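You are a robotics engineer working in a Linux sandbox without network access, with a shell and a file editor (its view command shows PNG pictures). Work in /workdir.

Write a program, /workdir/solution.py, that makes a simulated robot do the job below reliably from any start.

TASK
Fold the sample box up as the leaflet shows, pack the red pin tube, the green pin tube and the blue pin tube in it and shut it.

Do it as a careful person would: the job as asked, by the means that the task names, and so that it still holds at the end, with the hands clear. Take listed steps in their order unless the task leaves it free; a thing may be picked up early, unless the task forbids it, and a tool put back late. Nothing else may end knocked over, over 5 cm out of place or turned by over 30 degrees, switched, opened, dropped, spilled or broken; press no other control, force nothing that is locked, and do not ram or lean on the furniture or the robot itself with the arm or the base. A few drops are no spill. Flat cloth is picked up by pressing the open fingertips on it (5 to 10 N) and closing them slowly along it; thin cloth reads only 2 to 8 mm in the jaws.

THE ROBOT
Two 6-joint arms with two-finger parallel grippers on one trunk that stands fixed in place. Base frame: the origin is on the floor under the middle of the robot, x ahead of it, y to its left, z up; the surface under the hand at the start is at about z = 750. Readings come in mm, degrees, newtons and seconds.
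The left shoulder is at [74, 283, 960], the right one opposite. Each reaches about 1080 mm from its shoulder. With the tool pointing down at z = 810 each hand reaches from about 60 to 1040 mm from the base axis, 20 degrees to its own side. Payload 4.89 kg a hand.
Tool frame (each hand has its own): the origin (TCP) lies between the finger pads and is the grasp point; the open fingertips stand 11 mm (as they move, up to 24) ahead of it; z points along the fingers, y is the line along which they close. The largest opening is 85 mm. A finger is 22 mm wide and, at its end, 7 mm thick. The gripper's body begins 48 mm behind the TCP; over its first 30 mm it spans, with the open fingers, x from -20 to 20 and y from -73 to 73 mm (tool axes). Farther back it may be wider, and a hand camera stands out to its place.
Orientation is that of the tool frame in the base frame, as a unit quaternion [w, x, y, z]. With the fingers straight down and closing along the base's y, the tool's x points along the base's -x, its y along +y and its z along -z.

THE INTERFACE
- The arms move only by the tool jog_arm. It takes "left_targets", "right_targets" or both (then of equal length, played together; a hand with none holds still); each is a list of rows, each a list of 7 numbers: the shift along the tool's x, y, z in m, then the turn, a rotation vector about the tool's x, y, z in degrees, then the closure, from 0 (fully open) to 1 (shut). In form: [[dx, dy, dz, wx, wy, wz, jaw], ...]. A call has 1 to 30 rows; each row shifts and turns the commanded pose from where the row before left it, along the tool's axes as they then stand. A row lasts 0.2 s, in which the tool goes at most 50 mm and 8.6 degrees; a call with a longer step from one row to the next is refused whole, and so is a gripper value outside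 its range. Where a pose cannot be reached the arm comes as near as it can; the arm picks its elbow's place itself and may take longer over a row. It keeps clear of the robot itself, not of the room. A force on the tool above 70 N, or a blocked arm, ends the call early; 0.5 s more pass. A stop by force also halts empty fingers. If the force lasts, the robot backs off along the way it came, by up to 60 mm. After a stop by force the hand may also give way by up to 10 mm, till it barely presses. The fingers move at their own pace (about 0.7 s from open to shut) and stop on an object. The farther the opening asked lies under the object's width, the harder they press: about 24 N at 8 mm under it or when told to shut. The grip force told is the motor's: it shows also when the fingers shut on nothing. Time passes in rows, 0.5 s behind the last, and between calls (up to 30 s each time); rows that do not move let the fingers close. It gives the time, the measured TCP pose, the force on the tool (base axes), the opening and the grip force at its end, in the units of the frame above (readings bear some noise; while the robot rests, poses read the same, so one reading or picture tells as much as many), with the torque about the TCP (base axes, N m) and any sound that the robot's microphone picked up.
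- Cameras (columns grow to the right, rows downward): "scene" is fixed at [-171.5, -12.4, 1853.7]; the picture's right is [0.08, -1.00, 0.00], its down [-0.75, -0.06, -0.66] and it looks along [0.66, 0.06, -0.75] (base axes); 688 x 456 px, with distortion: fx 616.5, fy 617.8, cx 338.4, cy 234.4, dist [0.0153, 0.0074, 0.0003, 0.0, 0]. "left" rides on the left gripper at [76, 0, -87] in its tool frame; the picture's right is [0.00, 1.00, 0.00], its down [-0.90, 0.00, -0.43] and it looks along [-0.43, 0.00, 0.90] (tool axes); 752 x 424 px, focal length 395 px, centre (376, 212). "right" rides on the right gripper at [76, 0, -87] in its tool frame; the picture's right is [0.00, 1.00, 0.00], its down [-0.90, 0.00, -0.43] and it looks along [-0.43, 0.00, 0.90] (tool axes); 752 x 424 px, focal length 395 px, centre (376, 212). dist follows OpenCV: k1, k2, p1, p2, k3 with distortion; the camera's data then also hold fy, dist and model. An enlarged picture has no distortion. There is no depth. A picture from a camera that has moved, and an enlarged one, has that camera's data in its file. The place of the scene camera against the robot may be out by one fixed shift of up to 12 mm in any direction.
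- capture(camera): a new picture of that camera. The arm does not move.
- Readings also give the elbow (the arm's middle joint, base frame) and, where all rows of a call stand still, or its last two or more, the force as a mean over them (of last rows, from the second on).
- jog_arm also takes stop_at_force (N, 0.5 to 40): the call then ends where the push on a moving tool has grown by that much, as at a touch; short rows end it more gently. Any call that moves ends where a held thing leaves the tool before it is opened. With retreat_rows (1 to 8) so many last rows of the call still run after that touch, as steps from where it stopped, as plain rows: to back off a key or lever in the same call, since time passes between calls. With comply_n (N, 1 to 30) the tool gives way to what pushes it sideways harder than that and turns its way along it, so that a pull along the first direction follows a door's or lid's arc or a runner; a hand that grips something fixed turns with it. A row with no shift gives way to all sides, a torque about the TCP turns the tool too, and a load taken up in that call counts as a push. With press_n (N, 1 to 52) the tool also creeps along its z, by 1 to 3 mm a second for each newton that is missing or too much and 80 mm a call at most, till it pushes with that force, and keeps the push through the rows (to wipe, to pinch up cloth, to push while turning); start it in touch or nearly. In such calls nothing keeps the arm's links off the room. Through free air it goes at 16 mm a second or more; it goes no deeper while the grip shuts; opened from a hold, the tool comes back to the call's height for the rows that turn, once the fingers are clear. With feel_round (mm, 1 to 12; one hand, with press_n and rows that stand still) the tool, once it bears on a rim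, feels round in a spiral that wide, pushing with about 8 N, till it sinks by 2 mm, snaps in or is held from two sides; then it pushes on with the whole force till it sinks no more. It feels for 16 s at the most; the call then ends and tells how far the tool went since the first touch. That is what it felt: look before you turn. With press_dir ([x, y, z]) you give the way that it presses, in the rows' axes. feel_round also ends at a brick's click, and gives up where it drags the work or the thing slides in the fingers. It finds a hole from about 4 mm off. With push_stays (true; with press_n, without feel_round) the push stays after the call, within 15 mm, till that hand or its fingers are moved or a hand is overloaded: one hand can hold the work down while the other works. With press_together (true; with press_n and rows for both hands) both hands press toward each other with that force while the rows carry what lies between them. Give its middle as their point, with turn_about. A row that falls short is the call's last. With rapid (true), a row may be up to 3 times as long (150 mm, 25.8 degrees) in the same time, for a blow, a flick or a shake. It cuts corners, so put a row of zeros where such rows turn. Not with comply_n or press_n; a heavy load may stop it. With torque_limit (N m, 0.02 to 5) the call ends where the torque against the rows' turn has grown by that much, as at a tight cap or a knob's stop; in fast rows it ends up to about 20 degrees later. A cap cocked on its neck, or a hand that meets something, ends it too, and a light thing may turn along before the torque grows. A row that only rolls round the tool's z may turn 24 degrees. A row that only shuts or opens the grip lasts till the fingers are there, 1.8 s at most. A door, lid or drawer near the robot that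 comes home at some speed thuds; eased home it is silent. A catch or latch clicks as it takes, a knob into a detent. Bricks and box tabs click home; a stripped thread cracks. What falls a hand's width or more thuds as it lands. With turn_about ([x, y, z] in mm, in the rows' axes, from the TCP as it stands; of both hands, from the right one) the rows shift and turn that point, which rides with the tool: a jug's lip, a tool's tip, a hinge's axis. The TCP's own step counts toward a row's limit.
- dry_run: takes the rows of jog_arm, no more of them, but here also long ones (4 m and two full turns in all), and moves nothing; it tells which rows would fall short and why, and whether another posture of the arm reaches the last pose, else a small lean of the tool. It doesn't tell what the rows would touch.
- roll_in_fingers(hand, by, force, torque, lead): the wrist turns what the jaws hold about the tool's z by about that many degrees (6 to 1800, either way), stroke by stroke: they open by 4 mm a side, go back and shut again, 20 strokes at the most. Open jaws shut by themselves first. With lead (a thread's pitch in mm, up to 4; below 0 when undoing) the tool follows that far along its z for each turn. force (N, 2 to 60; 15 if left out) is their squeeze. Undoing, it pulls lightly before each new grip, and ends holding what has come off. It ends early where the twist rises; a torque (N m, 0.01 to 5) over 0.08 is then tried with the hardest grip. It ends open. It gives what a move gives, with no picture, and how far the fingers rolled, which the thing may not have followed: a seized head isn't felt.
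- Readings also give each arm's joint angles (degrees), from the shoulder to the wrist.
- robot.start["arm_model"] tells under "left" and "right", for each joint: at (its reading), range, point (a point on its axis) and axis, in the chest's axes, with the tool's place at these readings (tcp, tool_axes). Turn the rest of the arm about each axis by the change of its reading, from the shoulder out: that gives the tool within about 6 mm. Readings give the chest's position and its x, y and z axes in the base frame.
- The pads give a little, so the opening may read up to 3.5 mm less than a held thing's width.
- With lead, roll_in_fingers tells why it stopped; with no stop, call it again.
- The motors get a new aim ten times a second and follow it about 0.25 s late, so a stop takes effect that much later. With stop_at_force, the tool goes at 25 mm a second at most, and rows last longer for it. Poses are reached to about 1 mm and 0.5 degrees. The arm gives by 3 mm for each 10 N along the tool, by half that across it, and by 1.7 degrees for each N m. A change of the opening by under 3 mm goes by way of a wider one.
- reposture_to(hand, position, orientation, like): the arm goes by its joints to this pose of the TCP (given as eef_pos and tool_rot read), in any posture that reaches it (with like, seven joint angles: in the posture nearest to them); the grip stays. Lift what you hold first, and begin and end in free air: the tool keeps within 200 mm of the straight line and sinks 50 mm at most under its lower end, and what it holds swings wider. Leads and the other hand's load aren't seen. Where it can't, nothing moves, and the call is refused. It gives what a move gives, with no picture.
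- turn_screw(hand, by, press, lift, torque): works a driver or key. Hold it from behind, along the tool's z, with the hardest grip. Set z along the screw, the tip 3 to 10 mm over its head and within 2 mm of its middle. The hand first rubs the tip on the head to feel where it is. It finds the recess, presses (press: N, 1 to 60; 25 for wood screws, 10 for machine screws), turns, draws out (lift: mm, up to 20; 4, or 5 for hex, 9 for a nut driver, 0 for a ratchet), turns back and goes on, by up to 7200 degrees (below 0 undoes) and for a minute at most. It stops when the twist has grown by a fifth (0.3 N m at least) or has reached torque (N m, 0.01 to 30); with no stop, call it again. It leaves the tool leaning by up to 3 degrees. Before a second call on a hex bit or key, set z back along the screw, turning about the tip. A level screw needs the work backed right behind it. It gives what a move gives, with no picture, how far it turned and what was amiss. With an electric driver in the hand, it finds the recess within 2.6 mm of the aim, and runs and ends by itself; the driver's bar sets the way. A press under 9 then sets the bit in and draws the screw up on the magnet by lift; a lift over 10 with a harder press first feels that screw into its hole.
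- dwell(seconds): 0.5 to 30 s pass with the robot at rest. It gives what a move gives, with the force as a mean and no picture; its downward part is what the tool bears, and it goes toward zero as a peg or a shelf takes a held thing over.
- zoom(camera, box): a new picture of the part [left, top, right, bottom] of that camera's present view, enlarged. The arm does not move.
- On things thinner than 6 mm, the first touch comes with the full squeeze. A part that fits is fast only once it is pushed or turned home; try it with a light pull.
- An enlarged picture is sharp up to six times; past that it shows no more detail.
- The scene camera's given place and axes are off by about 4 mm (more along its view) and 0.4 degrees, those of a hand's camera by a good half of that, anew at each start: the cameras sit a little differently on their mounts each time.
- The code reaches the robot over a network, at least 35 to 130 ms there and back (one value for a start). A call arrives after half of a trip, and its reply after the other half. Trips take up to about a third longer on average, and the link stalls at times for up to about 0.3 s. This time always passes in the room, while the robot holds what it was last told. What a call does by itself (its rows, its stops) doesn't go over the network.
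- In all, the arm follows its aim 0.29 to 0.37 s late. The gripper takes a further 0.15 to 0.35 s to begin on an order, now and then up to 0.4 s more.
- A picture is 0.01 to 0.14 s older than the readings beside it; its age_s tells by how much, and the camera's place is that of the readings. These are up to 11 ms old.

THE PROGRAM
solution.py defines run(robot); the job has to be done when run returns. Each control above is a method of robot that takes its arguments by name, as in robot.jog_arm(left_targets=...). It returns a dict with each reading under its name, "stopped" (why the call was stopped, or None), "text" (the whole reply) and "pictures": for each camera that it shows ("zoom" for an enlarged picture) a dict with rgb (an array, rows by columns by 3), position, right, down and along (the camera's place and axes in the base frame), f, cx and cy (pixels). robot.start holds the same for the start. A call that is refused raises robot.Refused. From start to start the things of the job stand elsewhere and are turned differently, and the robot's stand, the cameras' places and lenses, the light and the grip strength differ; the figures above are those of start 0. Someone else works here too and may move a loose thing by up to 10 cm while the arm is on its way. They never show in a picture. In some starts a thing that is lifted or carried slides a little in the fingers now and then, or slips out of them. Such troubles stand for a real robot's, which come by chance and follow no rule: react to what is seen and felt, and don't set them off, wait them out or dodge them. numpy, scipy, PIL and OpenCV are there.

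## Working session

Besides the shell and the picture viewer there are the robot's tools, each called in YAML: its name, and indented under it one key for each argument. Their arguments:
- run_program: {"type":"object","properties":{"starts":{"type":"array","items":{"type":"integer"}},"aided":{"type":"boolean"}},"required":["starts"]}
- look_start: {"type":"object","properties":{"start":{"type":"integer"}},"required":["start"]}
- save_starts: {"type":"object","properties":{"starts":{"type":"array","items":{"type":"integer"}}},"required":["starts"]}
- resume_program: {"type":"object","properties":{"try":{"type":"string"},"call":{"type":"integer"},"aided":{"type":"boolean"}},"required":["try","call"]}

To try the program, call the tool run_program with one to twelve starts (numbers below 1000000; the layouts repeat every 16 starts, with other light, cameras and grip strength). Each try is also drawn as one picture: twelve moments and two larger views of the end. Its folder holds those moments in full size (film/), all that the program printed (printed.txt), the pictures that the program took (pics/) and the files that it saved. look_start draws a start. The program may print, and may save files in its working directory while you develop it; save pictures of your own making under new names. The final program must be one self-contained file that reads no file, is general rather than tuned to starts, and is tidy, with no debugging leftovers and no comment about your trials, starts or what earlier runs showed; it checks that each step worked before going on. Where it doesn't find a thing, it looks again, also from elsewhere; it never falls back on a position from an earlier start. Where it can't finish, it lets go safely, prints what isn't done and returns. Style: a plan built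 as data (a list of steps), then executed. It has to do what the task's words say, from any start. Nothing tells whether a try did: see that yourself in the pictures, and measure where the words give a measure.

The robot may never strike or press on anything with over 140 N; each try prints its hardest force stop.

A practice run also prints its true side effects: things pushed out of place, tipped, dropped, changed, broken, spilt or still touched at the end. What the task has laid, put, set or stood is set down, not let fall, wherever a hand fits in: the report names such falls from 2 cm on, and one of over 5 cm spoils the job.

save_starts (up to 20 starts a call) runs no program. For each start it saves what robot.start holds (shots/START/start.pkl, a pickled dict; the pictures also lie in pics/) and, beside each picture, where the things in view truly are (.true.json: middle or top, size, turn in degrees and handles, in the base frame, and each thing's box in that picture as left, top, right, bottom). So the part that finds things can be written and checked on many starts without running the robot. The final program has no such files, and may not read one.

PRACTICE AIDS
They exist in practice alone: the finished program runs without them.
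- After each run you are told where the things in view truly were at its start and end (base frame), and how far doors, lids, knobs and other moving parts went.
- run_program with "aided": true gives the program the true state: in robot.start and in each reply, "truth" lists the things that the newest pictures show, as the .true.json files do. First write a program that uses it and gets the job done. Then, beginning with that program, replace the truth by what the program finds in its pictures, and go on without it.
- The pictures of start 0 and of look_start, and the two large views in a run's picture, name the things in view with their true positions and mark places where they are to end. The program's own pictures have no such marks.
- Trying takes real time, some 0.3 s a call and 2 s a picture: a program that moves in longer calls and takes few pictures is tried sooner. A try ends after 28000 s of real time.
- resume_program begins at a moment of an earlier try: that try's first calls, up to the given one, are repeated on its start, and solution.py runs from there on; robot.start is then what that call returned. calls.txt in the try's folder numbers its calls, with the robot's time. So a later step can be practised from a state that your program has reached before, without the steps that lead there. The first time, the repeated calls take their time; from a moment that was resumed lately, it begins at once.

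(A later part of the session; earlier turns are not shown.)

run_program:
  starts: [9]
  aided: true

```text
start 9: the program crashed; ended at 1 s after 8 calls; force stops 0; side effects: none; picture: runs/002_start9/film.png
truly, at the start (base frame, mm): sample box middle [759.0, 125.0, 751.0], turned -41.0 degrees; red pin tube middle [641.0, -198.0, 760.0], turned 42.0 degrees; sample box inside top [760.0, 126.0, 753.0], turned -41.0 degrees; green pin tube middle [420.0, 26.0, 760.0], turned -129.0 degrees; blue pin tube middle [544.0, -150.0, 760.0], turned -153.0 degrees; sample box left front ear middle [622.0, 141.0, 751.0], turned to 0.0 degrees (shut 90.0, open 0.0); sample box left side middle [671.0, 200.0, 751.0], turned to 0.0 degrees (shut 90.0, open 0.0); sample box left back ear middle [720.0, 257.0, 751.0], turned to 0.0 degrees (shut 90.0, open 0.0); sample box wall top middle [696.0, 50.0, 751.0], turned to -0.0 degrees (shut 90.0, open 0.0); sample box inner wall middle [681.0, 33.0, 751.0], turned to 0.0 degrees (shut 90.0, open 0.0); sample box front wall middle [710.0, 67.0, 751.0], turned to -0.0 degrees (shut 90.0, open 0.0); sample box left lid wing middle [776.0, 306.0, 751.0], turned to 0.0 degrees (shut 90.0, open 0.0); sample box back wall middle [809.0, 182.0, 751.0], turned to -0.0 degrees (shut 90.0, open 0.0); sample box lid middle [854.0, 236.0, 751.0], turned to -0.0 degrees (shut 90.0, open 0.0); sample box right front ear middle [797.0, -9.0, 751.0], turned to 0.0 degrees (shut 90.0, open 0.0); sample box right side middle [847.0, 50.0, 751.0], turned to 0.0 degrees (shut 90.0, open 0.0)
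truly, at the end (base frame, mm): sample box middle [759.0, 125.0, 751.0], turned -41.0 degrees; red pin tube middle [641.0, -198.0, 760.0], turned 42.0 degrees; sample box inside top [760.0, 126.0, 753.0], turned -41.0 degrees; green pin tube middle [420.0, 26.0, 760.0], turned -129.0 degrees; blue pin tube middle [544.0, -150.0, 760.0], turned -153.0 degrees; sample box left front ear middle [622.0, 141.0, 751.0], turned to 0.0 degrees (shut 90.0, open 0.0); sample box left side middle [671.0, 200.0, 751.0], turned to 0.0 degrees (shut 90.0, open 0.0); sample box left back ear middle [720.0, 257.0, 751.0], turned to 0.0 degrees (shut 90.0, open 0.0); sample box wall top middle [696.0, 50.0, 751.0], turned to -0.0 degrees (shut 90.0, open 0.0); sample box inner wall middle [681.0, 33.0, 751.0], turned to 0.0 degrees (shut 90.0, open 0.0); sample box front wall middle [710.0, 67.0, 751.0], turned to -0.0 degrees (shut 90.0, open 0.0); sample box left lid wing middle [776.0, 306.0, 751.0], turned to 0.0 degrees (shut 90.0, open 0.0); sample box back wall middle [809.0, 182.0, 751.0], turned to -0.0 degrees (shut 90.0, open 0.0); sample box lid middle [854.0, 236.0, 751.0], turned to -0.0 degrees (shut 90.0, open 0.0); sample box right front ear middle [797.0, -9.0, 751.0], turned to 0.0 degrees (shut 90.0, open 0.0); sample box right side middle [847.0, 50.0, 751.0], turned to 0.0 degrees (shut 90.0, open 0.0)
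truly, parts that move: sample box left front ear turns from 90 (shut) to 0 (open) degrees: 0 at the start, 0 to 0 on the way, 0 at the end; sample box left side turns from 90 (shut) to 0 (open) degrees: 0 at the start, 0 to 0 on the way, 0 at the end; sample box left back ear turns from 90 (shut) to 0 (open) degrees: 0 at the start, 0 to 0 on the way, 0 at the end; sample box wall top turns from 90 (shut) to 0 (open) degrees: -0 at the start, -0 to -0 on the way, -0 at the end; sample box inner wall turns from 90 (shut) to 0 (open) degrees: 0 at the start, 0 to 0 on the way, 0 at the end; sample box front wall turns from 90 (shut) to 0 (open) degrees: -0 at the start, -0 to -0 on the way, -0 at the end; sample box left lid wing turns from 90 (shut) to 0 (open) degrees: 0 at the start, 0 to 0 on the way, 0 at the end; sample box back wall turns from 90 (shut) to 0 (open) degrees: -0 at the start, -0 to -0 on the way, -0 at the end
dict_keys(['stopped', 'text', 'time', 'left_eef_pos', 'left_tool_rot', 'left_force', 'left_moment', 'left_finger_gap', 'left_finger_force', 'left_joint angles', 'left_elbow', 'right_eef_pos', 'right_tool_rot', 'right_force', 'right_moment', 'right_finger_gap', 'right_finger_force', 'right_joint angles', 'right_elbow', 'chest position', 'chest axes', 'truth', 'pictures', 'arm_model'])
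1.62 times; it has an f, cx and cy of its own
4.55 times; it has an f, cx and cy of its own
4.54 times; it has an f, cx and cy of its own
4.54 times; it has an f, cx and cy of its own
3.78 times; it has an f, cx and cy of its own
3.02 times; it has an f, cx and cy of its own
2.27 times; it has an f, cx and cy of its own
Traceback (most recent call last):
  File "solution.py", line 15, in run
    r=robot.reposture_to(hand='left',position=p.tolist(),orientation=q.tolist())
Refused: it found no way there; nothing moved
```

```bash
cd /workdir; ls -R runs/002_start9; cat runs/002_start9/calls.txt; python3 -c "
import cv2,glob,numpy as np
fs=sorted(glob.glob('runs/002_start9/pics/*zoom*.png'))
for f in fs: print(f,cv2.imread(f).shape)
ims=[cv2.imread(f) for f in fs[1:7]]
ims=[cv2.resize(i,(600,460)) for i in ims]
cv2.imwrite('dev/v.png',np.vstack([np.hstack(ims[:3]),np.hstack(ims[3:])]))
"
```

```text
runs/002_start9:
calls.txt
film
film.png
pics
printed.txt
solution.py

runs/002_start9/film:
00_0s.png
01_0s.png
02_0s.png
03_0s.png
04_0s.png
05_0s.png
06_1s.png
07_1s.png
08_1s.png
09_1s.png
10_1s.png
11_1s.png

runs/002_start9/pics:
000_left.json
000_left.png
000_right.json
000_right.png
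000_scene.json
000_scene.png
001_zoom.json
001_zoom.png
002_zoom.json
002_zoom.png
003_zoom.json
003_zoom.png
004_zoom.json
004_zoom.png
005_zoom.json
005_zoom.png
006_zoom.json
006_zoom.png
007_zoom.json
007_zoom.png
1 0.1 s zoom
2 0.2 s zoom
3 0.3 s zoom
4 0.4 s zoom
5 0.5 s zoom
6 0.5 s zoom
7 0.6 s zoom
runs/002_start9/pics/001_zoom.png (452, 688, 3)
runs/002_start9/pics/002_zoom.png (452, 688, 3)
runs/002_start9/pics/003_zoom.png (452, 688, 3)
runs/002_start9/pics/004_zoom.png (452, 688, 3)
runs/002_start9/pics/005_zoom.png (452, 688, 3)
runs/002_start9/pics/006_zoom.png (452, 688, 3)
runs/002_start9/pics/007_zoom.png (452, 688, 3)
```

View /workdir/dev/v.png

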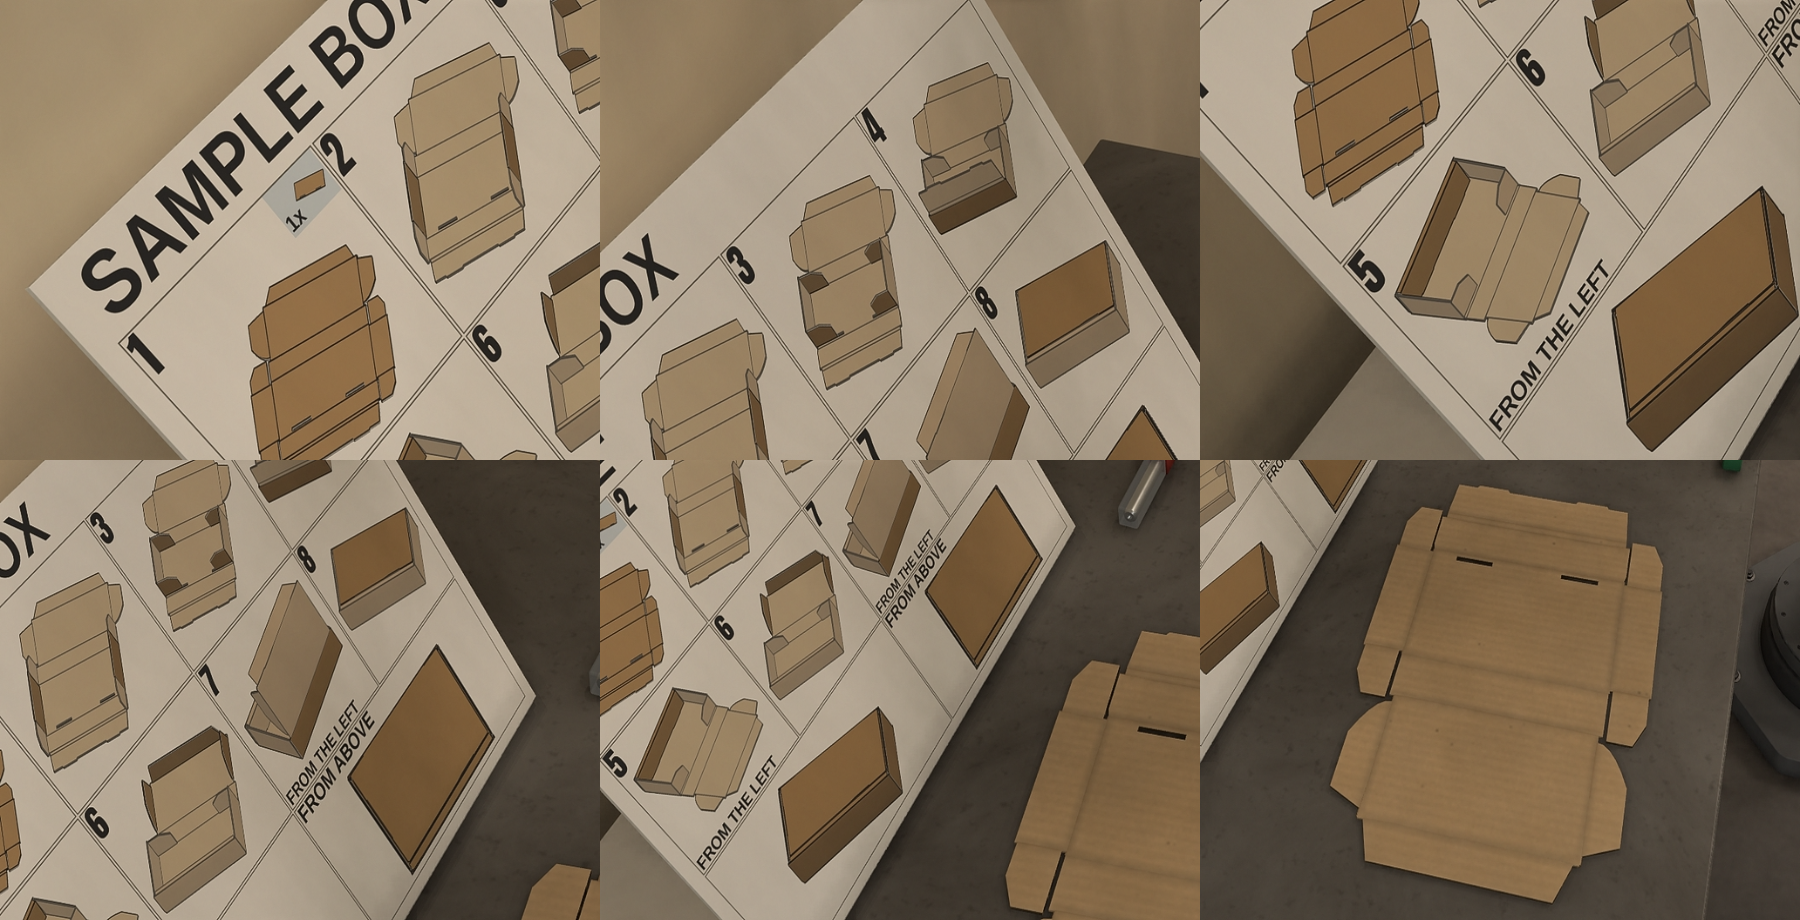

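```bash
cd /workdir; cat > dev/cam.py <<'E'
import numpy as np, cv2, pickle, json
def project(p,P):
    P=np.asarray(P,float); d=P-np.asarray(p['position'])
    z=d@np.asarray(p['along']); x=d@np.asarray(p['right'])/z; y=d@np.asarray(p['down'])/z
    if p.get('dist') is not None:
        k1,k2,p1,p2,k3=p['dist']; r2=x*x+y*y; k=1+k1*r2+k2*r2*r2+k3*r2**3
        x,y=x*k+2*p1*x*y+p2*(r2+2*x*x), y*k+p1*(r2+2*y*y)+2*p2*x*y
    return np.stack([p['f']*x+p['cx'],p.get('fy',p['f'])*y+p['cy']],-1)
def rect(p,x0,x1,y0,y1,res,z=750):
    xs=np.arange(x1,x0,-res); ys=np.arange(y1,y0,-res)
    X,Y=np.meshgrid(xs,ys,indexing='ij')
    uv=project(p,np.stack([X,Y,np.full_like(X,z,dtype=float)],-1)).astype(np.float32)
    return cv2.remap(np.ascontiguousarray(p['rgb'][:,:,::-1]),uv[...,0],uv[...,1],cv2.INTER_LINEAR)
def start(s): return pickle.load(open(f'/workdir/shots/{s}/start.pkl','rb'))
def loadpic(f):
    p=json.load(open(f[:-4]+'.json')); p['rgb']=cv2.imread(f)[:,:,::-1].copy()
    for k in ('position','right','down','along'): p[k]=np.array(p[k])
    return p
E
cd dev; python3 -c "
from cam import *
ims=[]
for s in range(16):
    p=start(s)['pictures']['scene']
    print(s,p['position'],p['f'],p.get('model'),p.get('dist'))
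    im=rect(p,200,1400,-550,750,3.0)
    for x in range(200,1400,200): cv2.line(im,(0,int((1400-x)/3)),(500,int((1400-x)/3)),(90,90,0),1)
    for y in range(-400,750,200): cv2.line(im,(int((750-y)/3),0),(int((750-y)/3),500),(90,90,0) if y else (0,200,200),1)
    cv2.putText(im,str(s),(10,30),0,1,(0,255,255),2)
    ims.append(im)
cv2.imwrite('v.png',np.vstack([np.hstack(ims[4*i:4*i+4]) for i in range(4)]))
"
```

```text
0 [-171.5  -12.4 1853.7] 616.5 radial [0.0153 0.0074 0.0003 0.     0.    ]
1 [-158.3  120.7 1782.1] 616.5 radial [0.0153 0.0074 0.0003 0.     0.    ]
2 [ -84.1 1641.1 2037.7] 616.5 radial [0.0153 0.0074 0.0003 0.     0.    ]
3 [ 884.2  679.9 1579.3] 595.6 radial [0.0153 0.0074 0.0003 0.     0.    ]
4 [1032.3  595.7 1507.6] 555.8 radial [0.0153 0.0074 0.0003 0.     0.    ]
5 [ 793.   787.6 1397.4] 552.3 radial [0.0153 0.0074 0.0003 0.     0.    ]
6 [ 101.    84.9 1583.5] 529.2 radial [0.0153 0.0074 0.0003 0.     0.    ]
7 [-124.4  111.4 1852. ] 616.5 radial [0.0153 0.0074 0.0003 0.     0.    ]
8 [ 927.7  738.  1483.9] 472.1 radial [0.0153 0.0074 0.0003 0.     0.    ]
9 [1018.8  601.2 1451.4] 459.8 radial [0.0153 0.0074 0.0003 0.     0.    ]
10 [ 821.5  908.1 1826.4] 616.5 radial [0.0153 0.0074 0.0003 0.     0.    ]
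11 [ 899.4  717.9 1489.8] 501.6 radial [0.0153 0.0074 0.0003 0.     0.    ]
12 [1164.8  875.8 1655.6] 616.5 radial [0.0153 0.0074 0.0003 0.     0.    ]
13 [1005.   742.4 1435.3] 517.1 radial [0.0153 0.0074 0.0003 0.     0.    ]
14 [  14.6 1466.9 2267.4] 616.5 radial [0.0153 0.0074 0.0003 0.     0.    ]
15 [ 710.7  774.  1457.1] 590.0 radial [0.0153 0.0074 0.0003 0.     0.    ]
```

View /workdir/dev/v.png

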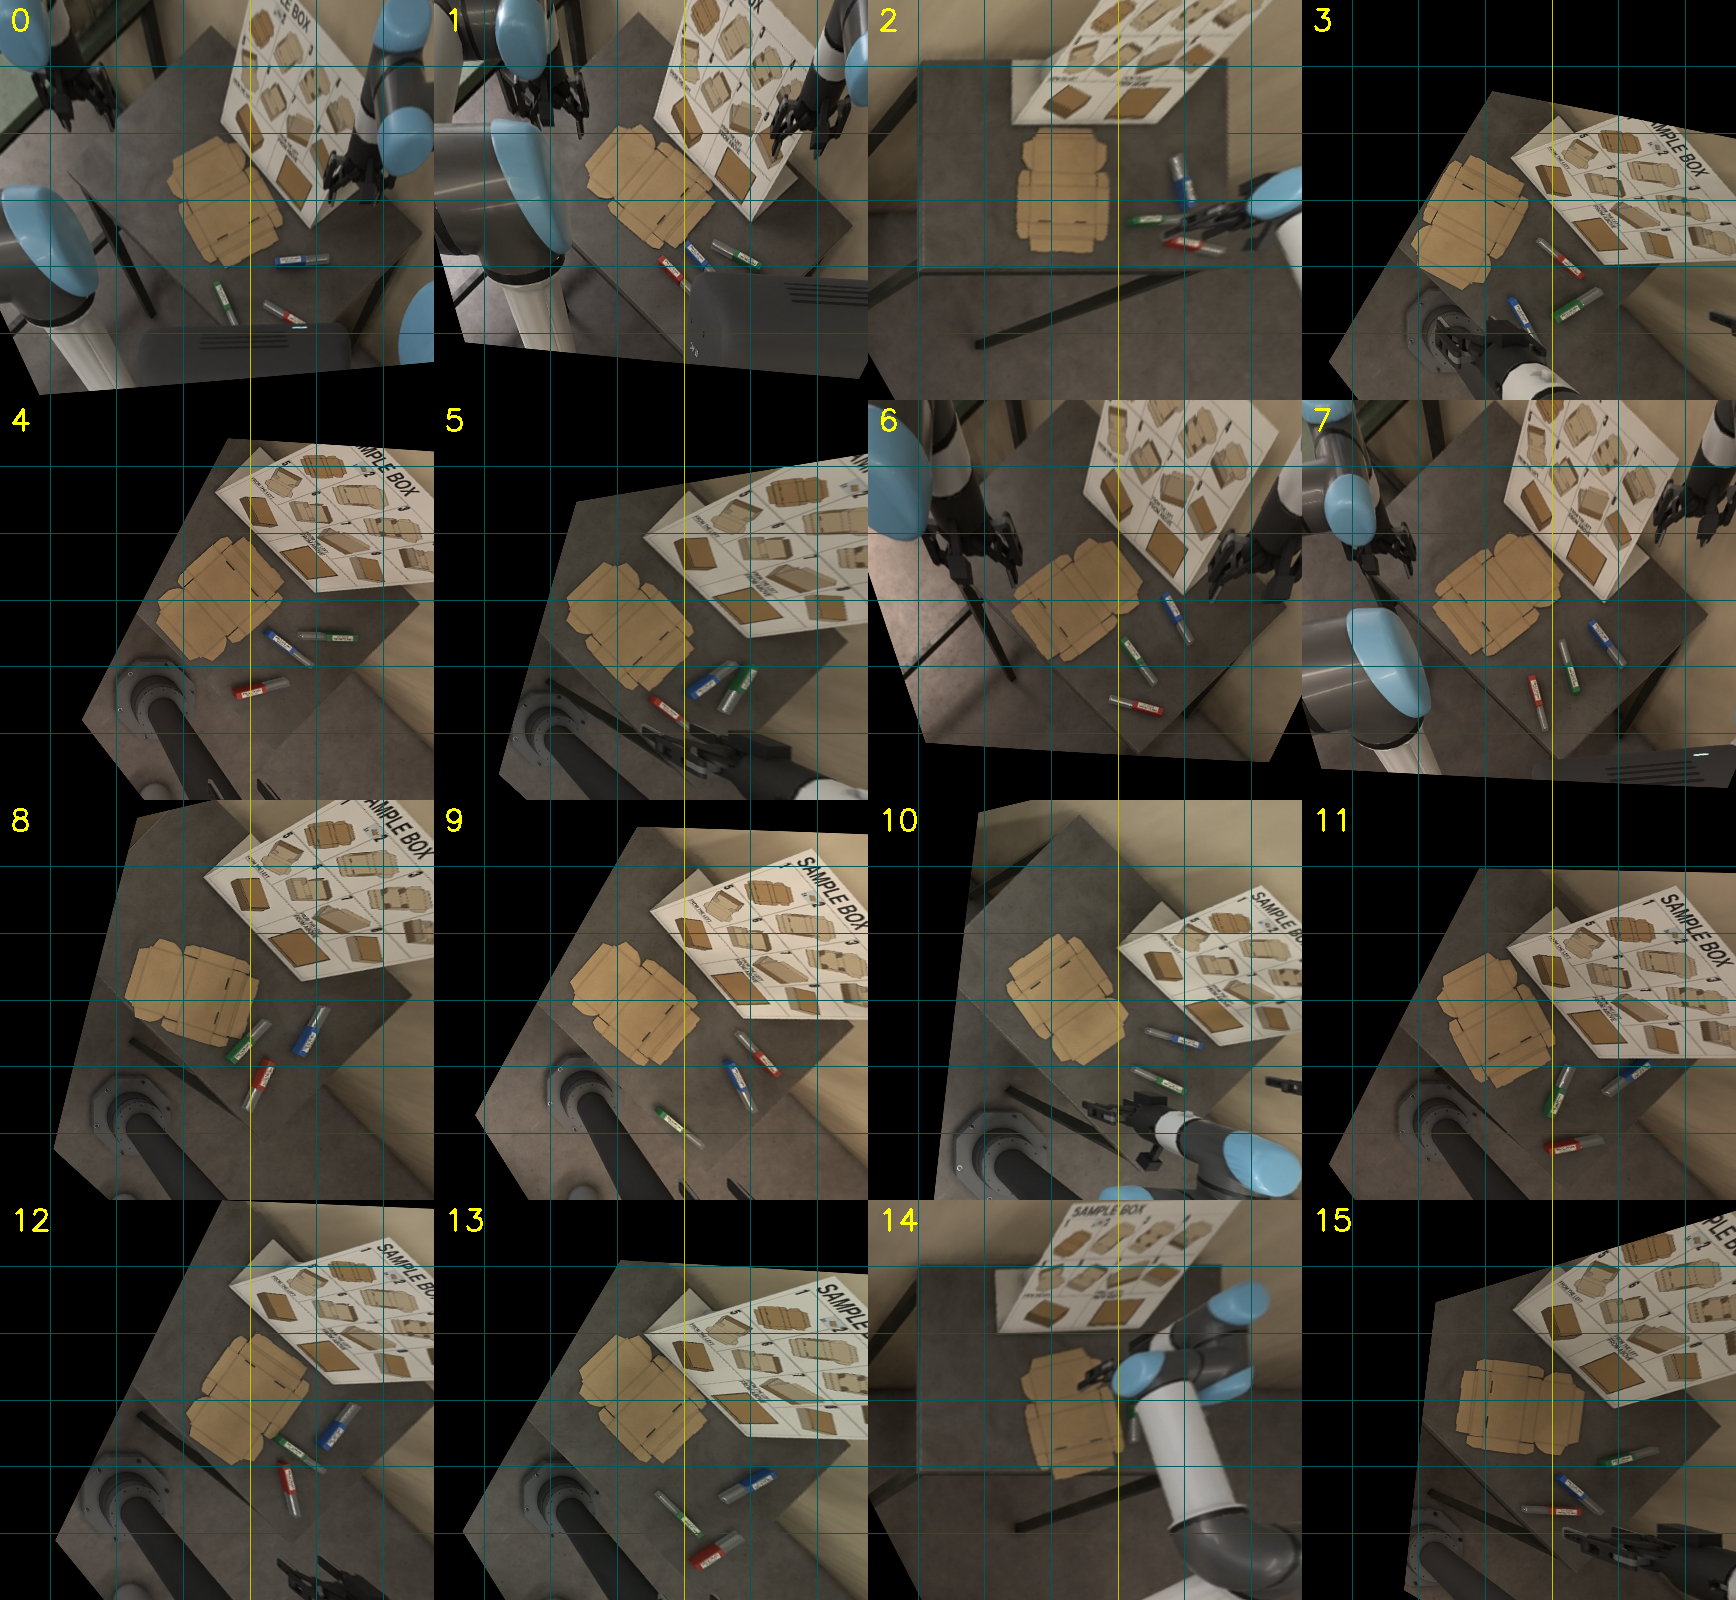

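```bash
cd /workdir; cat > dev/lib0.py <<'E'
import numpy as np, cv2, pickle
from scipy.spatial.transform import Rotation as Rot
np.set_printoptions(precision=2, suppress=True, linewidth=200)
def rot(ax,deg):
    if isinstance(ax,str): return Rot.from_euler(ax,deg,degrees=True).as_matrix()
    ax=np.asarray(ax,float); return Rot.from_rotvec(ax/np.linalg.norm(ax)*np.radians(deg)).as_matrix()
def T(p=(0,0,0),R=None):
    M=np.eye(4); M[:3,3]=p
    if R is not None: M[:3,:3]=R
    return M
inv=np.linalg.inv
DOWN=np.diag([-1.,1,-1])
def unit(v): v=np.asarray(v,float); return v/np.linalg.norm(v)
def ap(M,p): return np.asarray(p,float)@M[:3,:3].T+M[:3,3]
def about(p,ax,deg):
    R=rot(ax,deg); p=np.asarray(p,float); return T(p-R@p,R)
class Bot:
    def __init__(s,robot):
        s.r=robot; s.last=robot.start; s.cmd={h:s.pose(h) for h in ('left','right')}
        s.jaw={h:float(np.clip(1-robot.start[h+'_finger_gap']/85,0,1)) for h in s.cmd}
        s.truth={}
        s.see(robot.start)
    def see(s,r):
        for t in r.get('truth') or []: s.truth[t['name'].replace('sample box ','')]=dict(t,at=r.get('time'))
    def pose(s,h):
        return T(s.last[h+'_eef_pos'],Rot.from_quat(s.last[h+'_tool_rot'],scalar_first=True).as_matrix())
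    def box(s):
        b=s.truth['sample box']; return T([b['centre'][0],b['centre'][1],750],rot('z',b['yaw']))
    def snap(s,cam='scene',tag=''):
        r=s.r.capture(camera=cam); s.see(r); s.tell(r,tag); return r
    def tell(s,r,tag):
        print(tag,'|',', '.join(f"{t['name'][11:]} {t['now']:.0f}" for t in sorted(r.get('truth') or [],key=lambda t:t['name']) if 'now' in t and abs(t['now'])>0.5),'|',[(t['centre'],t['yaw'],t['tilt']) for t in r.get('truth') or [] if t['name']=='sample box'])
    def zoom(s,P,half=150,tag=''):
        p=s.r.start['pictures'].get('scene') if 'scene' in s.r.start.get('pictures',{}) else None
        if p is None:
            if not hasattr(s,'sc'): s.sc=s.r.capture(camera='scene')['pictures']['scene']
            p=s.sc
        d=np.asarray(P)-p['position']; z=d@p['along']; u=p['f']*(d@p['right'])/z+p['cx']; v=p['f']*(d@p['down'])/z+p['cy']; w=p['f']*half/z
        r=s.r.zoom(camera='scene',box=[int(max(0,u-w)),int(max(0,v-w*.66)),int(min(687,u+w)),int(min(455,v+w*.66))]); s.see(r); s.tell(r,tag); return r
    def move(s,left=None,right=None,v=40,w=8,quiet=False,**kw):
        """left/right: lists of (pose, jaw)"""
        paths={h:p for h,p in (('left',left),('right',right)) if p}
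        n=max(len(p) for p in paths.values())
        cur={h:(s.cmd[h],s.jaw[h]) for h in paths}; seq={h:[] for h in paths}
        for i in range(n):
            k=1; tg={}
            for h,p in paths.items():
                e=p[min(i,len(p)-1)]
                M,j=e if isinstance(e,tuple) else (e,None)
                if M is None: M=cur[h][0]
                if j is None: j=cur[h][1]
                rv=Rot.from_matrix(cur[h][0][:3,:3].T@M[:3,:3]).as_rotvec()
                k=max(k,int(np.ceil(np.linalg.norm(M[:3,3]-cur[h][0][:3,3])/v)),int(np.ceil(np.degrees(np.linalg.norm(rv))/w)))
                tg[h]=(M,j,rv)
            for h,(M,j,rv) in tg.items():
                A,j0=cur[h]
                for m in range(1,k+1):
                    f=m/k; seq[h].append((T(A[:3,3]*(1-f)+M[:3,3]*f,A[:3,:3]@Rot.from_rotvec(rv*f).as_matrix()),j0+(j-j0)*f))
                cur[h]=(M,j)
        N=len(next(iter(seq.values())))
        for a in range(0,N,30):
            args={}
            for h in seq:
                A=s.cmd[h]; rows=[]
                for M,j in seq[h][a:a+30]:
                    D=inv(A)@M; rows.append([*(D[:3,3]/1000).tolist(),*np.degrees(Rot.from_matrix(D[:3,:3]).as_rotvec()).tolist(),float(np.clip(j,0,1))]); A=M
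                s.cmd[h]=A; s.jaw[h]=j; args[h+'_targets']=rows
            r=s.r.jog_arm(**args,**kw); s.last=r; s.see(r)
            if not quiet or r['stopped']:
                for h in seq:
                    P=s.pose(h)
                    print(f"  t={r['time']:.1f}",h,'pos',P[:3,3],'err',P[:3,3]-s.cmd[h][:3,3],'%.1fdeg'%np.degrees(Rot.from_matrix(P[:3,:3].T@s.cmd[h][:3,:3]).magnitude()),'F',r[h+'_force'],'gap',r[h+'_finger_gap'],r[h+'_finger_force'],r['stopped'] or '')
            extra=[l for l in r['text'].split('\n') if not l.startswith(('left_','right_','time','chest'))]
            if extra: print('   >>',extra)
            if r['stopped'] or 'press_n' in kw or 'comply_n' in kw:
                for h in seq: s.cmd[h]=s.pose(h)
                if r['stopped']: break
        return r
E
cat > dev/e1.py <<'E'
def run(robot):
    b=Bot(robot); B=b.box()
    def campose(P,h,yaw):
        R=rot('z',yaw)@DOWN@rot('y',25.5)
        return T(np.asarray(P)+[0,0,h]-R@np.array([76,0,-87]),R)
    r=b.move(left=[campose(ap(B,[0,20,0]),330,-41)])
    print(r.keys(), r['pictures'].keys())
    out=[b.snap('left')]
    for x in (-40,75):
      for y in (-80,40,160):
        b.move(left=[campose(ap(B,[x,y,0]),200,-41)])
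        out.append(b.snap('left'))
    pickle.dump(out,open('top.pkl','wb'))
    # finger length at several openings, on the base panel
    R=rot('z',-41)@DOWN
    for j in (0,.25,.5,.75,1):
        b.move(left=[(T(ap(B,[0,0,45]),R),j)]*4)
        r=b.move(left=[(T(ap(B,[0,0,5]),R),j)],v=2,stop_at_force=3)
        r=b.move(left=[(None,j)]*3)
        b.zoom(ap(B,[0,0,60]),130)
    P=b.cmd['left']
    for dz in (1,2,3,4,6,8):
        b.move(left=[T([0,0,-dz])@P]*3)
    b.move(left=[(None,None)]*3)
    b.move(left=[(None,None)]*3)
    b.move(right=[T([0,0,10])@b.cmd['right']]); print(b.last['left_force'],b.last['left_eef_pos'])
    b.move(left=[T([0,0,60])@P]*3)
    b.snap('left')
E
cat dev/lib0.py dev/e1.py > solution.py
```

```text
(no output)
```

run_program:
  starts: [9]
  aided: true

```text
start 9: the program ran to its end; ended at 59 s after 45 calls; force stops 0; side effects: none; picture: runs/003_start9/film.png
truly, at the start (base frame, mm): sample box middle [759.0, 125.0, 751.0], turned -41.0 degrees; red pin tube middle [641.0, -198.0, 760.0], turned 42.0 degrees; sample box inside top [760.0, 126.0, 753.0], turned -41.0 degrees; green pin tube middle [420.0, 26.0, 760.0], turned -129.0 degrees; blue pin tube middle [544.0, -150.0, 760.0], turned -153.0 degrees; sample box left front ear middle [622.0, 141.0, 751.0], turned to 0.0 degrees (shut 90.0, open 0.0); sample box left side middle [671.0, 200.0, 751.0], turned to 0.0 degrees (shut 90.0, open 0.0); sample box left back ear middle [720.0, 257.0, 751.0], turned to 0.0 degrees (shut 90.0, open 0.0); sample box wall top middle [696.0, 50.0, 751.0], turned to -0.0 degrees (shut 90.0, open 0.0); sample box inner wall middle [681.0, 33.0, 751.0], turned to 0.0 degrees (shut 90.0, open 0.0);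 sample box front wall middle [710.0, 67.0, 751.0], turned to -0.0 degrees (shut 90.0, open 0.0); sample box left lid wing middle [776.0, 306.0, 751.0], turned to 0.0 degrees (shut 90.0, open 0.0); sample box back wall middle [809.0, 182.0, 751.0], turned to -0.0 degrees (shut 90.0, open 0.0); sample box lid middle [854.0, 236.0, 751.0], turned to -0.0 degrees (shut 90.0, open 0.0); sample box right front ear middle [797.0, -9.0, 751.0], turned to 0.0 degrees (shut 90.0, open 0.0); sample box right side middle [847.0, 50.0, 751.0], turned to 0.0 degrees (shut 90.0, open 0.0)
truly, at the end (base frame, mm): sample box middle [760.0, 125.0, 751.0], turned -41.0 degrees; red pin tube middle [641.0, -198.0, 760.0], turned 42.0 degrees; sample box inside top [761.0, 126.0, 753.0], turned -41.0 degrees; green pin tube middle [420.0, 26.0, 760.0], turned -129.0 degrees; blue pin tube middle [544.0, -150.0, 760.0], turned -153.0 degrees; sample box front wall middle [710.0, 67.0, 752.0], turned to 0.0 degrees (shut 90.0, open 0.0); sample box back wall middle [809.0, 182.0, 752.0], turned to 0.0 degrees (shut 90.0, open 0.0); sample box wall top middle [696.0, 50.0, 752.0], turned to 0.0 degrees (shut 90.0, open 0.0); sample box left side middle [672.0, 200.0, 752.0], turned to 0.0 degrees (shut 90.0, open 0.0); sample box right side middle [848.0, 50.0, 752.0], turned to 0.0 degrees (shut 90.0, open 0.0); sample box inner wall middle [682.0, 33.0, 752.0], turned to 0.0 degrees (shut 90.0, open 0.0); sample box left front ear middle [622.0, 141.0, 752.0], turned to 0.0 degrees (shut 90.0, open 0.0); sample box right front ear middle [798.0, -9.0, 752.0], turned to 0.0 degrees (shut 90.0, open 0.0); sample box left back ear middle [721.0, 257.0, 752.0], turned to 0.0 degrees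 (shut 90.0, open 0.0); sample box right back ear middle [896.0, 107.0, 752.0], turned to 0.0 degrees (shut 90.0, open 0.0); sample box lid middle [855.0, 236.0, 752.0], turned to -0.0 degrees (shut 90.0, open 0.0)
truly, parts that move: sample box left front ear turns from 90 (shut) to 0 (open) degrees: 0 at the start, 0 to 0 on the way, 0 at the end; sample box left side turns from 90 (shut) to 0 (open) degrees: 0 at the start, 0 to 0 on the way, 0 at the end; sample box left back ear turns from 90 (shut) to 0 (open) degrees: 0 at the start, 0 to 0 on the way, 0 at the end; sample box wall top turns from 90 (shut) to 0 (open) degrees: -0 at the start, -0 to -0 on the way, 0 at the end; sample box inner wall turns from 90 (shut) to 0 (open) degrees: 0 at the start, 0 to 0 on the way, 0 at the end; sample box front wall turns from 90 (shut) to 0 (open) degrees: -0 at the start, -0 to -0 on the way, 0 at the end; sample box left lid wing turns from 90 (shut) to 0 (open) degrees: 0 at the start, 0 to 0 on the way, 0 at the end; sample box back wall turns from 90 (shut) to 0 (open) degrees: -0 at the start, -0 to -0 on the way, 0 at the end
=43.8 left pos [758.6 124.7 776.7] err [-0.4 -0.3 21.7] 0.3deg F [-0.4, -0.3, 1.9] gap 0.0 21.9 stopped in row 12 (left hand): the force on the tool changed by as much as was asked; the commanded pose now lies on the row's line, as far along as the tool got
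   >> ["left joints allow a turn about the tool's z of: [140.0, -200.0]", "stopped in row 12 (left hand): the force on the tool changed by as much as was asked; the commanded pose now lies on the row's line, as far along as the tool got"]
  t=45.1 left pos [758.6 124.7 776.8] err [0.  0.  0.1] 0.0deg F [-0.1, 0.5, 0.6] gap 0.0 22.2 
   >> ["left joints allow a turn about the tool's z of: [140.0, -200.0]"]
 |  | [([760.0, 125.0, 751.0], -41.0, 0)]
  t=46.6 left pos [758.6 124.7 776.7] err [0. 0. 1.] 0.0deg F [-0.1, 0.3, 3.1] gap 0.0 22.2 
   >> ["left joints allow a turn about the tool's z of: [140.0, -200.0]"]
  t=47.9 left pos [758.6 124.7 776.7] err [0. 0. 2.] 0.0deg F [0.5, -0.4, 2.7] gap 0.0 22.1 
   >> ["left joints allow a turn about the tool's z of: [140.0, -200.0]"]
  t=49.3 left pos [758.6 124.7 776.6] err [0.  0.  2.9] 0.0deg F [-0.2, 0.6, 4.1] gap 0.0 22.5 
   >> ["left joints allow a turn about the tool's z of: [140.0, -200.0]"]
  t=50.6 left pos [758.6 124.7 776.6] err [0.  0.  3.9] 0.0deg F [-2.1, 1.3, 6.6] gap 0.0 22.5 
   >> ["left joints allow a turn about the tool's z of: [140.0, -200.0]"]
  t=52.0 left pos [758.6 124.7 776.5] err [0.  0.  5.8] 0.1deg F [-2.4, 0.2, 11.2] gap 0.0 22.1 
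   >> ["left joints allow a turn about the tool's z of: [140.0, -200.0]"]
  t=53.4 left pos [758.6 124.7 776.4] err [0.  0.  7.7] 0.1deg F [-4.6, 1.2, 14.9] gap 0.0 22.4 
   >> ["left joints allow a turn about the tool's z of: [140.0, -200.0]"]
  t=54.7 left pos [758.6 124.7 776.4] err [0.  0.  7.7] 0.1deg F [-3.6, 2.0, 14.0] gap 0.0 22.2 
   >> ["left joints allow a turn about the tool's z of: [140.0, -200.0]"]
  t=56.1 left pos [758.6 124.7 776.4] err [0.  0.  7.7] 0.1deg F [-4.1, 1.3, 14.4] gap 0.0 21.9 
   >> ["left joints allow a turn about the tool's z of: [140.0, -200.0]"]
  t=57.0 right pos [ 534.4 -169.3 1070. ] err [-0.3 -0.8  1. ] 0.1deg F [0.4, 0.1, 0.6] gap 85.4 0.1 
   >> ["right joints allow a turn about the tool's z of: [160.0, -180.0]"]
[-3.8, 1.2, 14.6] [758.6, 124.7, 776.4]
  t=58.6 left pos [757.  121.5 839.6] err [-1.6 -3.2  2.9] 0.0deg F [-0.5, 0.1, -0.4] gap 0.0 23.3 
   >> ["left joints allow a turn about the tool's z of: [140.0, -200.0]"]
 |  | [([760.0, 125.0, 751.0], -41.0, 0)]
```

```bash
cd /workdir; grep -v ">>" runs/003_start9/printed.txt | cut -c1-170 | head -42; cd dev; python3 -c "
from cam import *
o=pickle.load(open('../runs/003_start9/top.pkl','rb'))
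a=np.radians(-41); R=np.array([[np.cos(a),-np.sin(a),0],[np.sin(a),np.cos(a),0],[0,0,1]])
def rb(p,res=0.25):
    X,Y=np.meshgrid(np.arange(-150,150,res),np.arange(240,-150,-res))
    P=np.stack([X,Y,0*X+2.9],-1)@R.T+[759.3,125,750]
    uv=project(p,P).astype(np.float32)
    return cv2.remap(np.ascontiguousarray(p['rgb'][:,:,::-1]),uv[...,0],uv[...,1],cv2.INTER_CUBIC)
ims=[rb(r['pictures']['left'],0.75) for r in o]
ims.append(ims[0]*0)
cv2.imwrite('v.png',np.vstack([np.hstack(ims[:4]),np.hstack(ims[4:])]))
import glob
fs=sorted(glob.glob('../runs/003_start9/pics/*zoom.png'))
ims=[cv2.imread(f) for f in fs]+[cv2.resize(cv2.imread(sorted(glob.glob('../runs/003_start9/pics/*left.png'))[-1]),(688,452))]
ims=[cv2.resize(i,(560,368)) for i in ims]
cv2.imwrite('w.png',np.vstack([np.hstack(ims[:3]),np.hstack(ims[3:])]))
"
```

```text
  t=2.5 left pos [780.  124.4 974.5] err [-15.62   4.74   5.74] 2.8deg F [1.0, -0.7, 0.8] gap 85.1 0.1 
dict_keys(['stopped', 'text', 'time', 'left_eef_pos', 'left_tool_rot', 'left_force', 'left_moment', 'left_finger_gap', 'left_finger_force', 'left_joint angles', 'left_elb
 |  | [([759.0, 125.0, 751.0], -41.0, 0)]
  t=4.4 left pos [688.9  71.7 839.7] err [-10.93   1.27   0.94] 2.7deg F [-0.4, -0.7, 0.7] gap 85.1 0.1 
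 |  | [([759.0, 125.0, 751.0], -41.0, 0)]
  t=6.0 left pos [763.8 162.7 838.7] err [-14.76   1.7   -0.06] 2.6deg F [0.2, 0.1, 0.2] gap 85.1 0.1 
 |  | [([759.0, 125.0, 751.0], -41.0, 0)]
  t=7.7 left pos [839.5 256.9 843. ] err [-17.78   5.34   4.24] 2.7deg F [-0.8, -0.9, 0.1] gap 85.1 0.1 
 |  | [([759.0, 125.0, 751.0], -41.0, 0)]
  t=9.8 left pos [795.   73.3 842.5] err [ 8.38 78.31  3.74] 2.8deg F [-0.1, 0.8, 0.7] gap 85.1 0.0 
 |  | [([759.0, 125.0, 751.0], -41.0, 0)]
  t=11.0 left pos [805.5  90.8 842.7] err [-59.85   5.25   3.94] 3.1deg F [-0.8, 0.1, 0.0] gap 85.1 0.1 
 |  | [([759.0, 125.0, 751.0], -41.0, 0)]
  t=12.0 left pos [811.6 100.4 843. ] err [-132.48  -75.72    4.24] 3.2deg F [-1.0, -0.3, 0.6] gap 85.1 0.0 
 |  | [([759.0, 125.0, 751.0], -41.0, 0)]
  t=14.8 left pos [628.7  39.1 793.6] err [-130.3  -85.9   -1.4] 3.3deg F [0.0, 0.2, 0.4] gap 85.1 0.1 
  t=18.5 left pos [628.7  40.7 763.6] err [-130.3  -84.3    8.6] 3.3deg F [0.0, -0.3, 0.1] gap 85.1 0.1 stopped in row 16 (left hand): the force on the tool changed by as
  t=19.9 left pos [629.6  40.4 763.8] err [ 0.9 -0.3  0.2] 0.2deg F [-0.2, 0.4, 0.0] gap 85.1 0.1 
 |  | [([760.0, 125.0, 752.0], -41.0, 0)]
  t=22.1 left pos [759.  122.  794.6] err [ 0.  -3.  -0.4] 0.3deg F [-0.1, -0.1, -0.4] gap 64.3 0.0 
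  t=25.8 left pos [759.3 124.1 770.7] err [ 0.3 -0.9 15.7] 0.3deg F [-0.1, 0.3, 0.8] gap 64.3 0.0 stopped in row 15 (left hand): the force on the tool changed by as much 
  t=27.1 left pos [759.3 124.1 770.7] err [0. 0. 0.] 0.1deg F [-0.3, 0.5, -0.6] gap 64.3 0.1 
 |  | [([760.0, 125.0, 751.0], -41.0, 0)]
  t=28.8 left pos [759.2 123.  797.2] err [ 0.2 -2.   2.2] 0.3deg F [-0.7, 0.6, 0.2] gap 42.4 0.1 
  t=31.9 left pos [758.3 125.8 775.2] err [-0.7  0.8 20.2] 0.2deg F [0.7, 0.0, 0.8] gap 42.4 0.0 stopped in row 13 (left hand): the force on the tool changed by as much a
  t=33.3 left pos [758.3 125.8 775.2] err [0. 0. 0.] 0.0deg F [0.2, 0.2, -0.7] gap 42.4 0.0 
 |  | [([760.0, 125.0, 751.0], -41.0, 0)]
  t=34.9 left pos [758.6 124.2 794.9] err [-0.4 -0.8 -0.1] 0.2deg F [0.0, -1.2, 0.6] gap 21.2 0.1 
  t=37.7 left pos [759.9 124.5 776.9] err [ 0.9 -0.5 21.9] 0.2deg F [0.0, 0.5, 1.7] gap 21.2 0.0 stopped in row 11 (left hand): the force on the tool changed by as much a
  t=39.1 left pos [759.9 124.5 776.9] err [0. 0. 0.] 0.0deg F [-0.6, -0.4, -0.5] gap 21.2 0.0 
 |  | [([760.0, 125.0, 751.0], -41.0, 0)]
  t=40.7 left pos [759.  125.2 796.4] err [0.  0.2 1.4] 0.3deg F [-0.4, -0.3, -0.1] gap 0.0 22.8 
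  t=43.8 left pos [758.6 124.7 776.7] err [-0.4 -0.3 21.7] 0.3deg F [-0.4, -0.3, 1.9] gap 0.0 21.9 stopped in row 12 (left hand): the force on the tool changed by as much
  t=45.1 left pos [758.6 124.7 776.8] err [0.  0.  0.1] 0.0deg F [-0.1, 0.5, 0.6] gap 0.0 22.2 
 |  | [([760.0, 125.0, 751.0], -41.0, 0)]
  t=46.6 left pos [758.6 124.7 776.7] err [0. 0. 1.] 0.0deg F [-0.1, 0.3, 3.1] gap 0.0 22.2 
  t=47.9 left pos [758.6 124.7 776.7] err [0. 0. 2.] 0.0deg F [0.5, -0.4, 2.7] gap 0.0 22.1 
  t=49.3 left pos [758.6 124.7 776.6] err [0.  0.  2.9] 0.0deg F [-0.2, 0.6, 4.1] gap 0.0 22.5 
  t=50.6 left pos [758.6 124.7 776.6] err [0.  0.  3.9] 0.0deg F [-2.1, 1.3, 6.6] gap 0.0 22.5 
  t=52.0 left pos [758.6 124.7 776.5] err [0.  0.  5.8] 0.1deg F [-2.4, 0.2, 11.2] gap 0.0 22.1 
  t=53.4 left pos [758.6 124.7 776.4] err [0.  0.  7.7] 0.1deg F [-4.6, 1.2, 14.9] gap 0.0 22.4 
  t=54.7 left pos [758.6 124.7 776.4] err [0.  0.  7.7] 0.1deg F [-3.6, 2.0, 14.0] gap 0.0 22.2 
```

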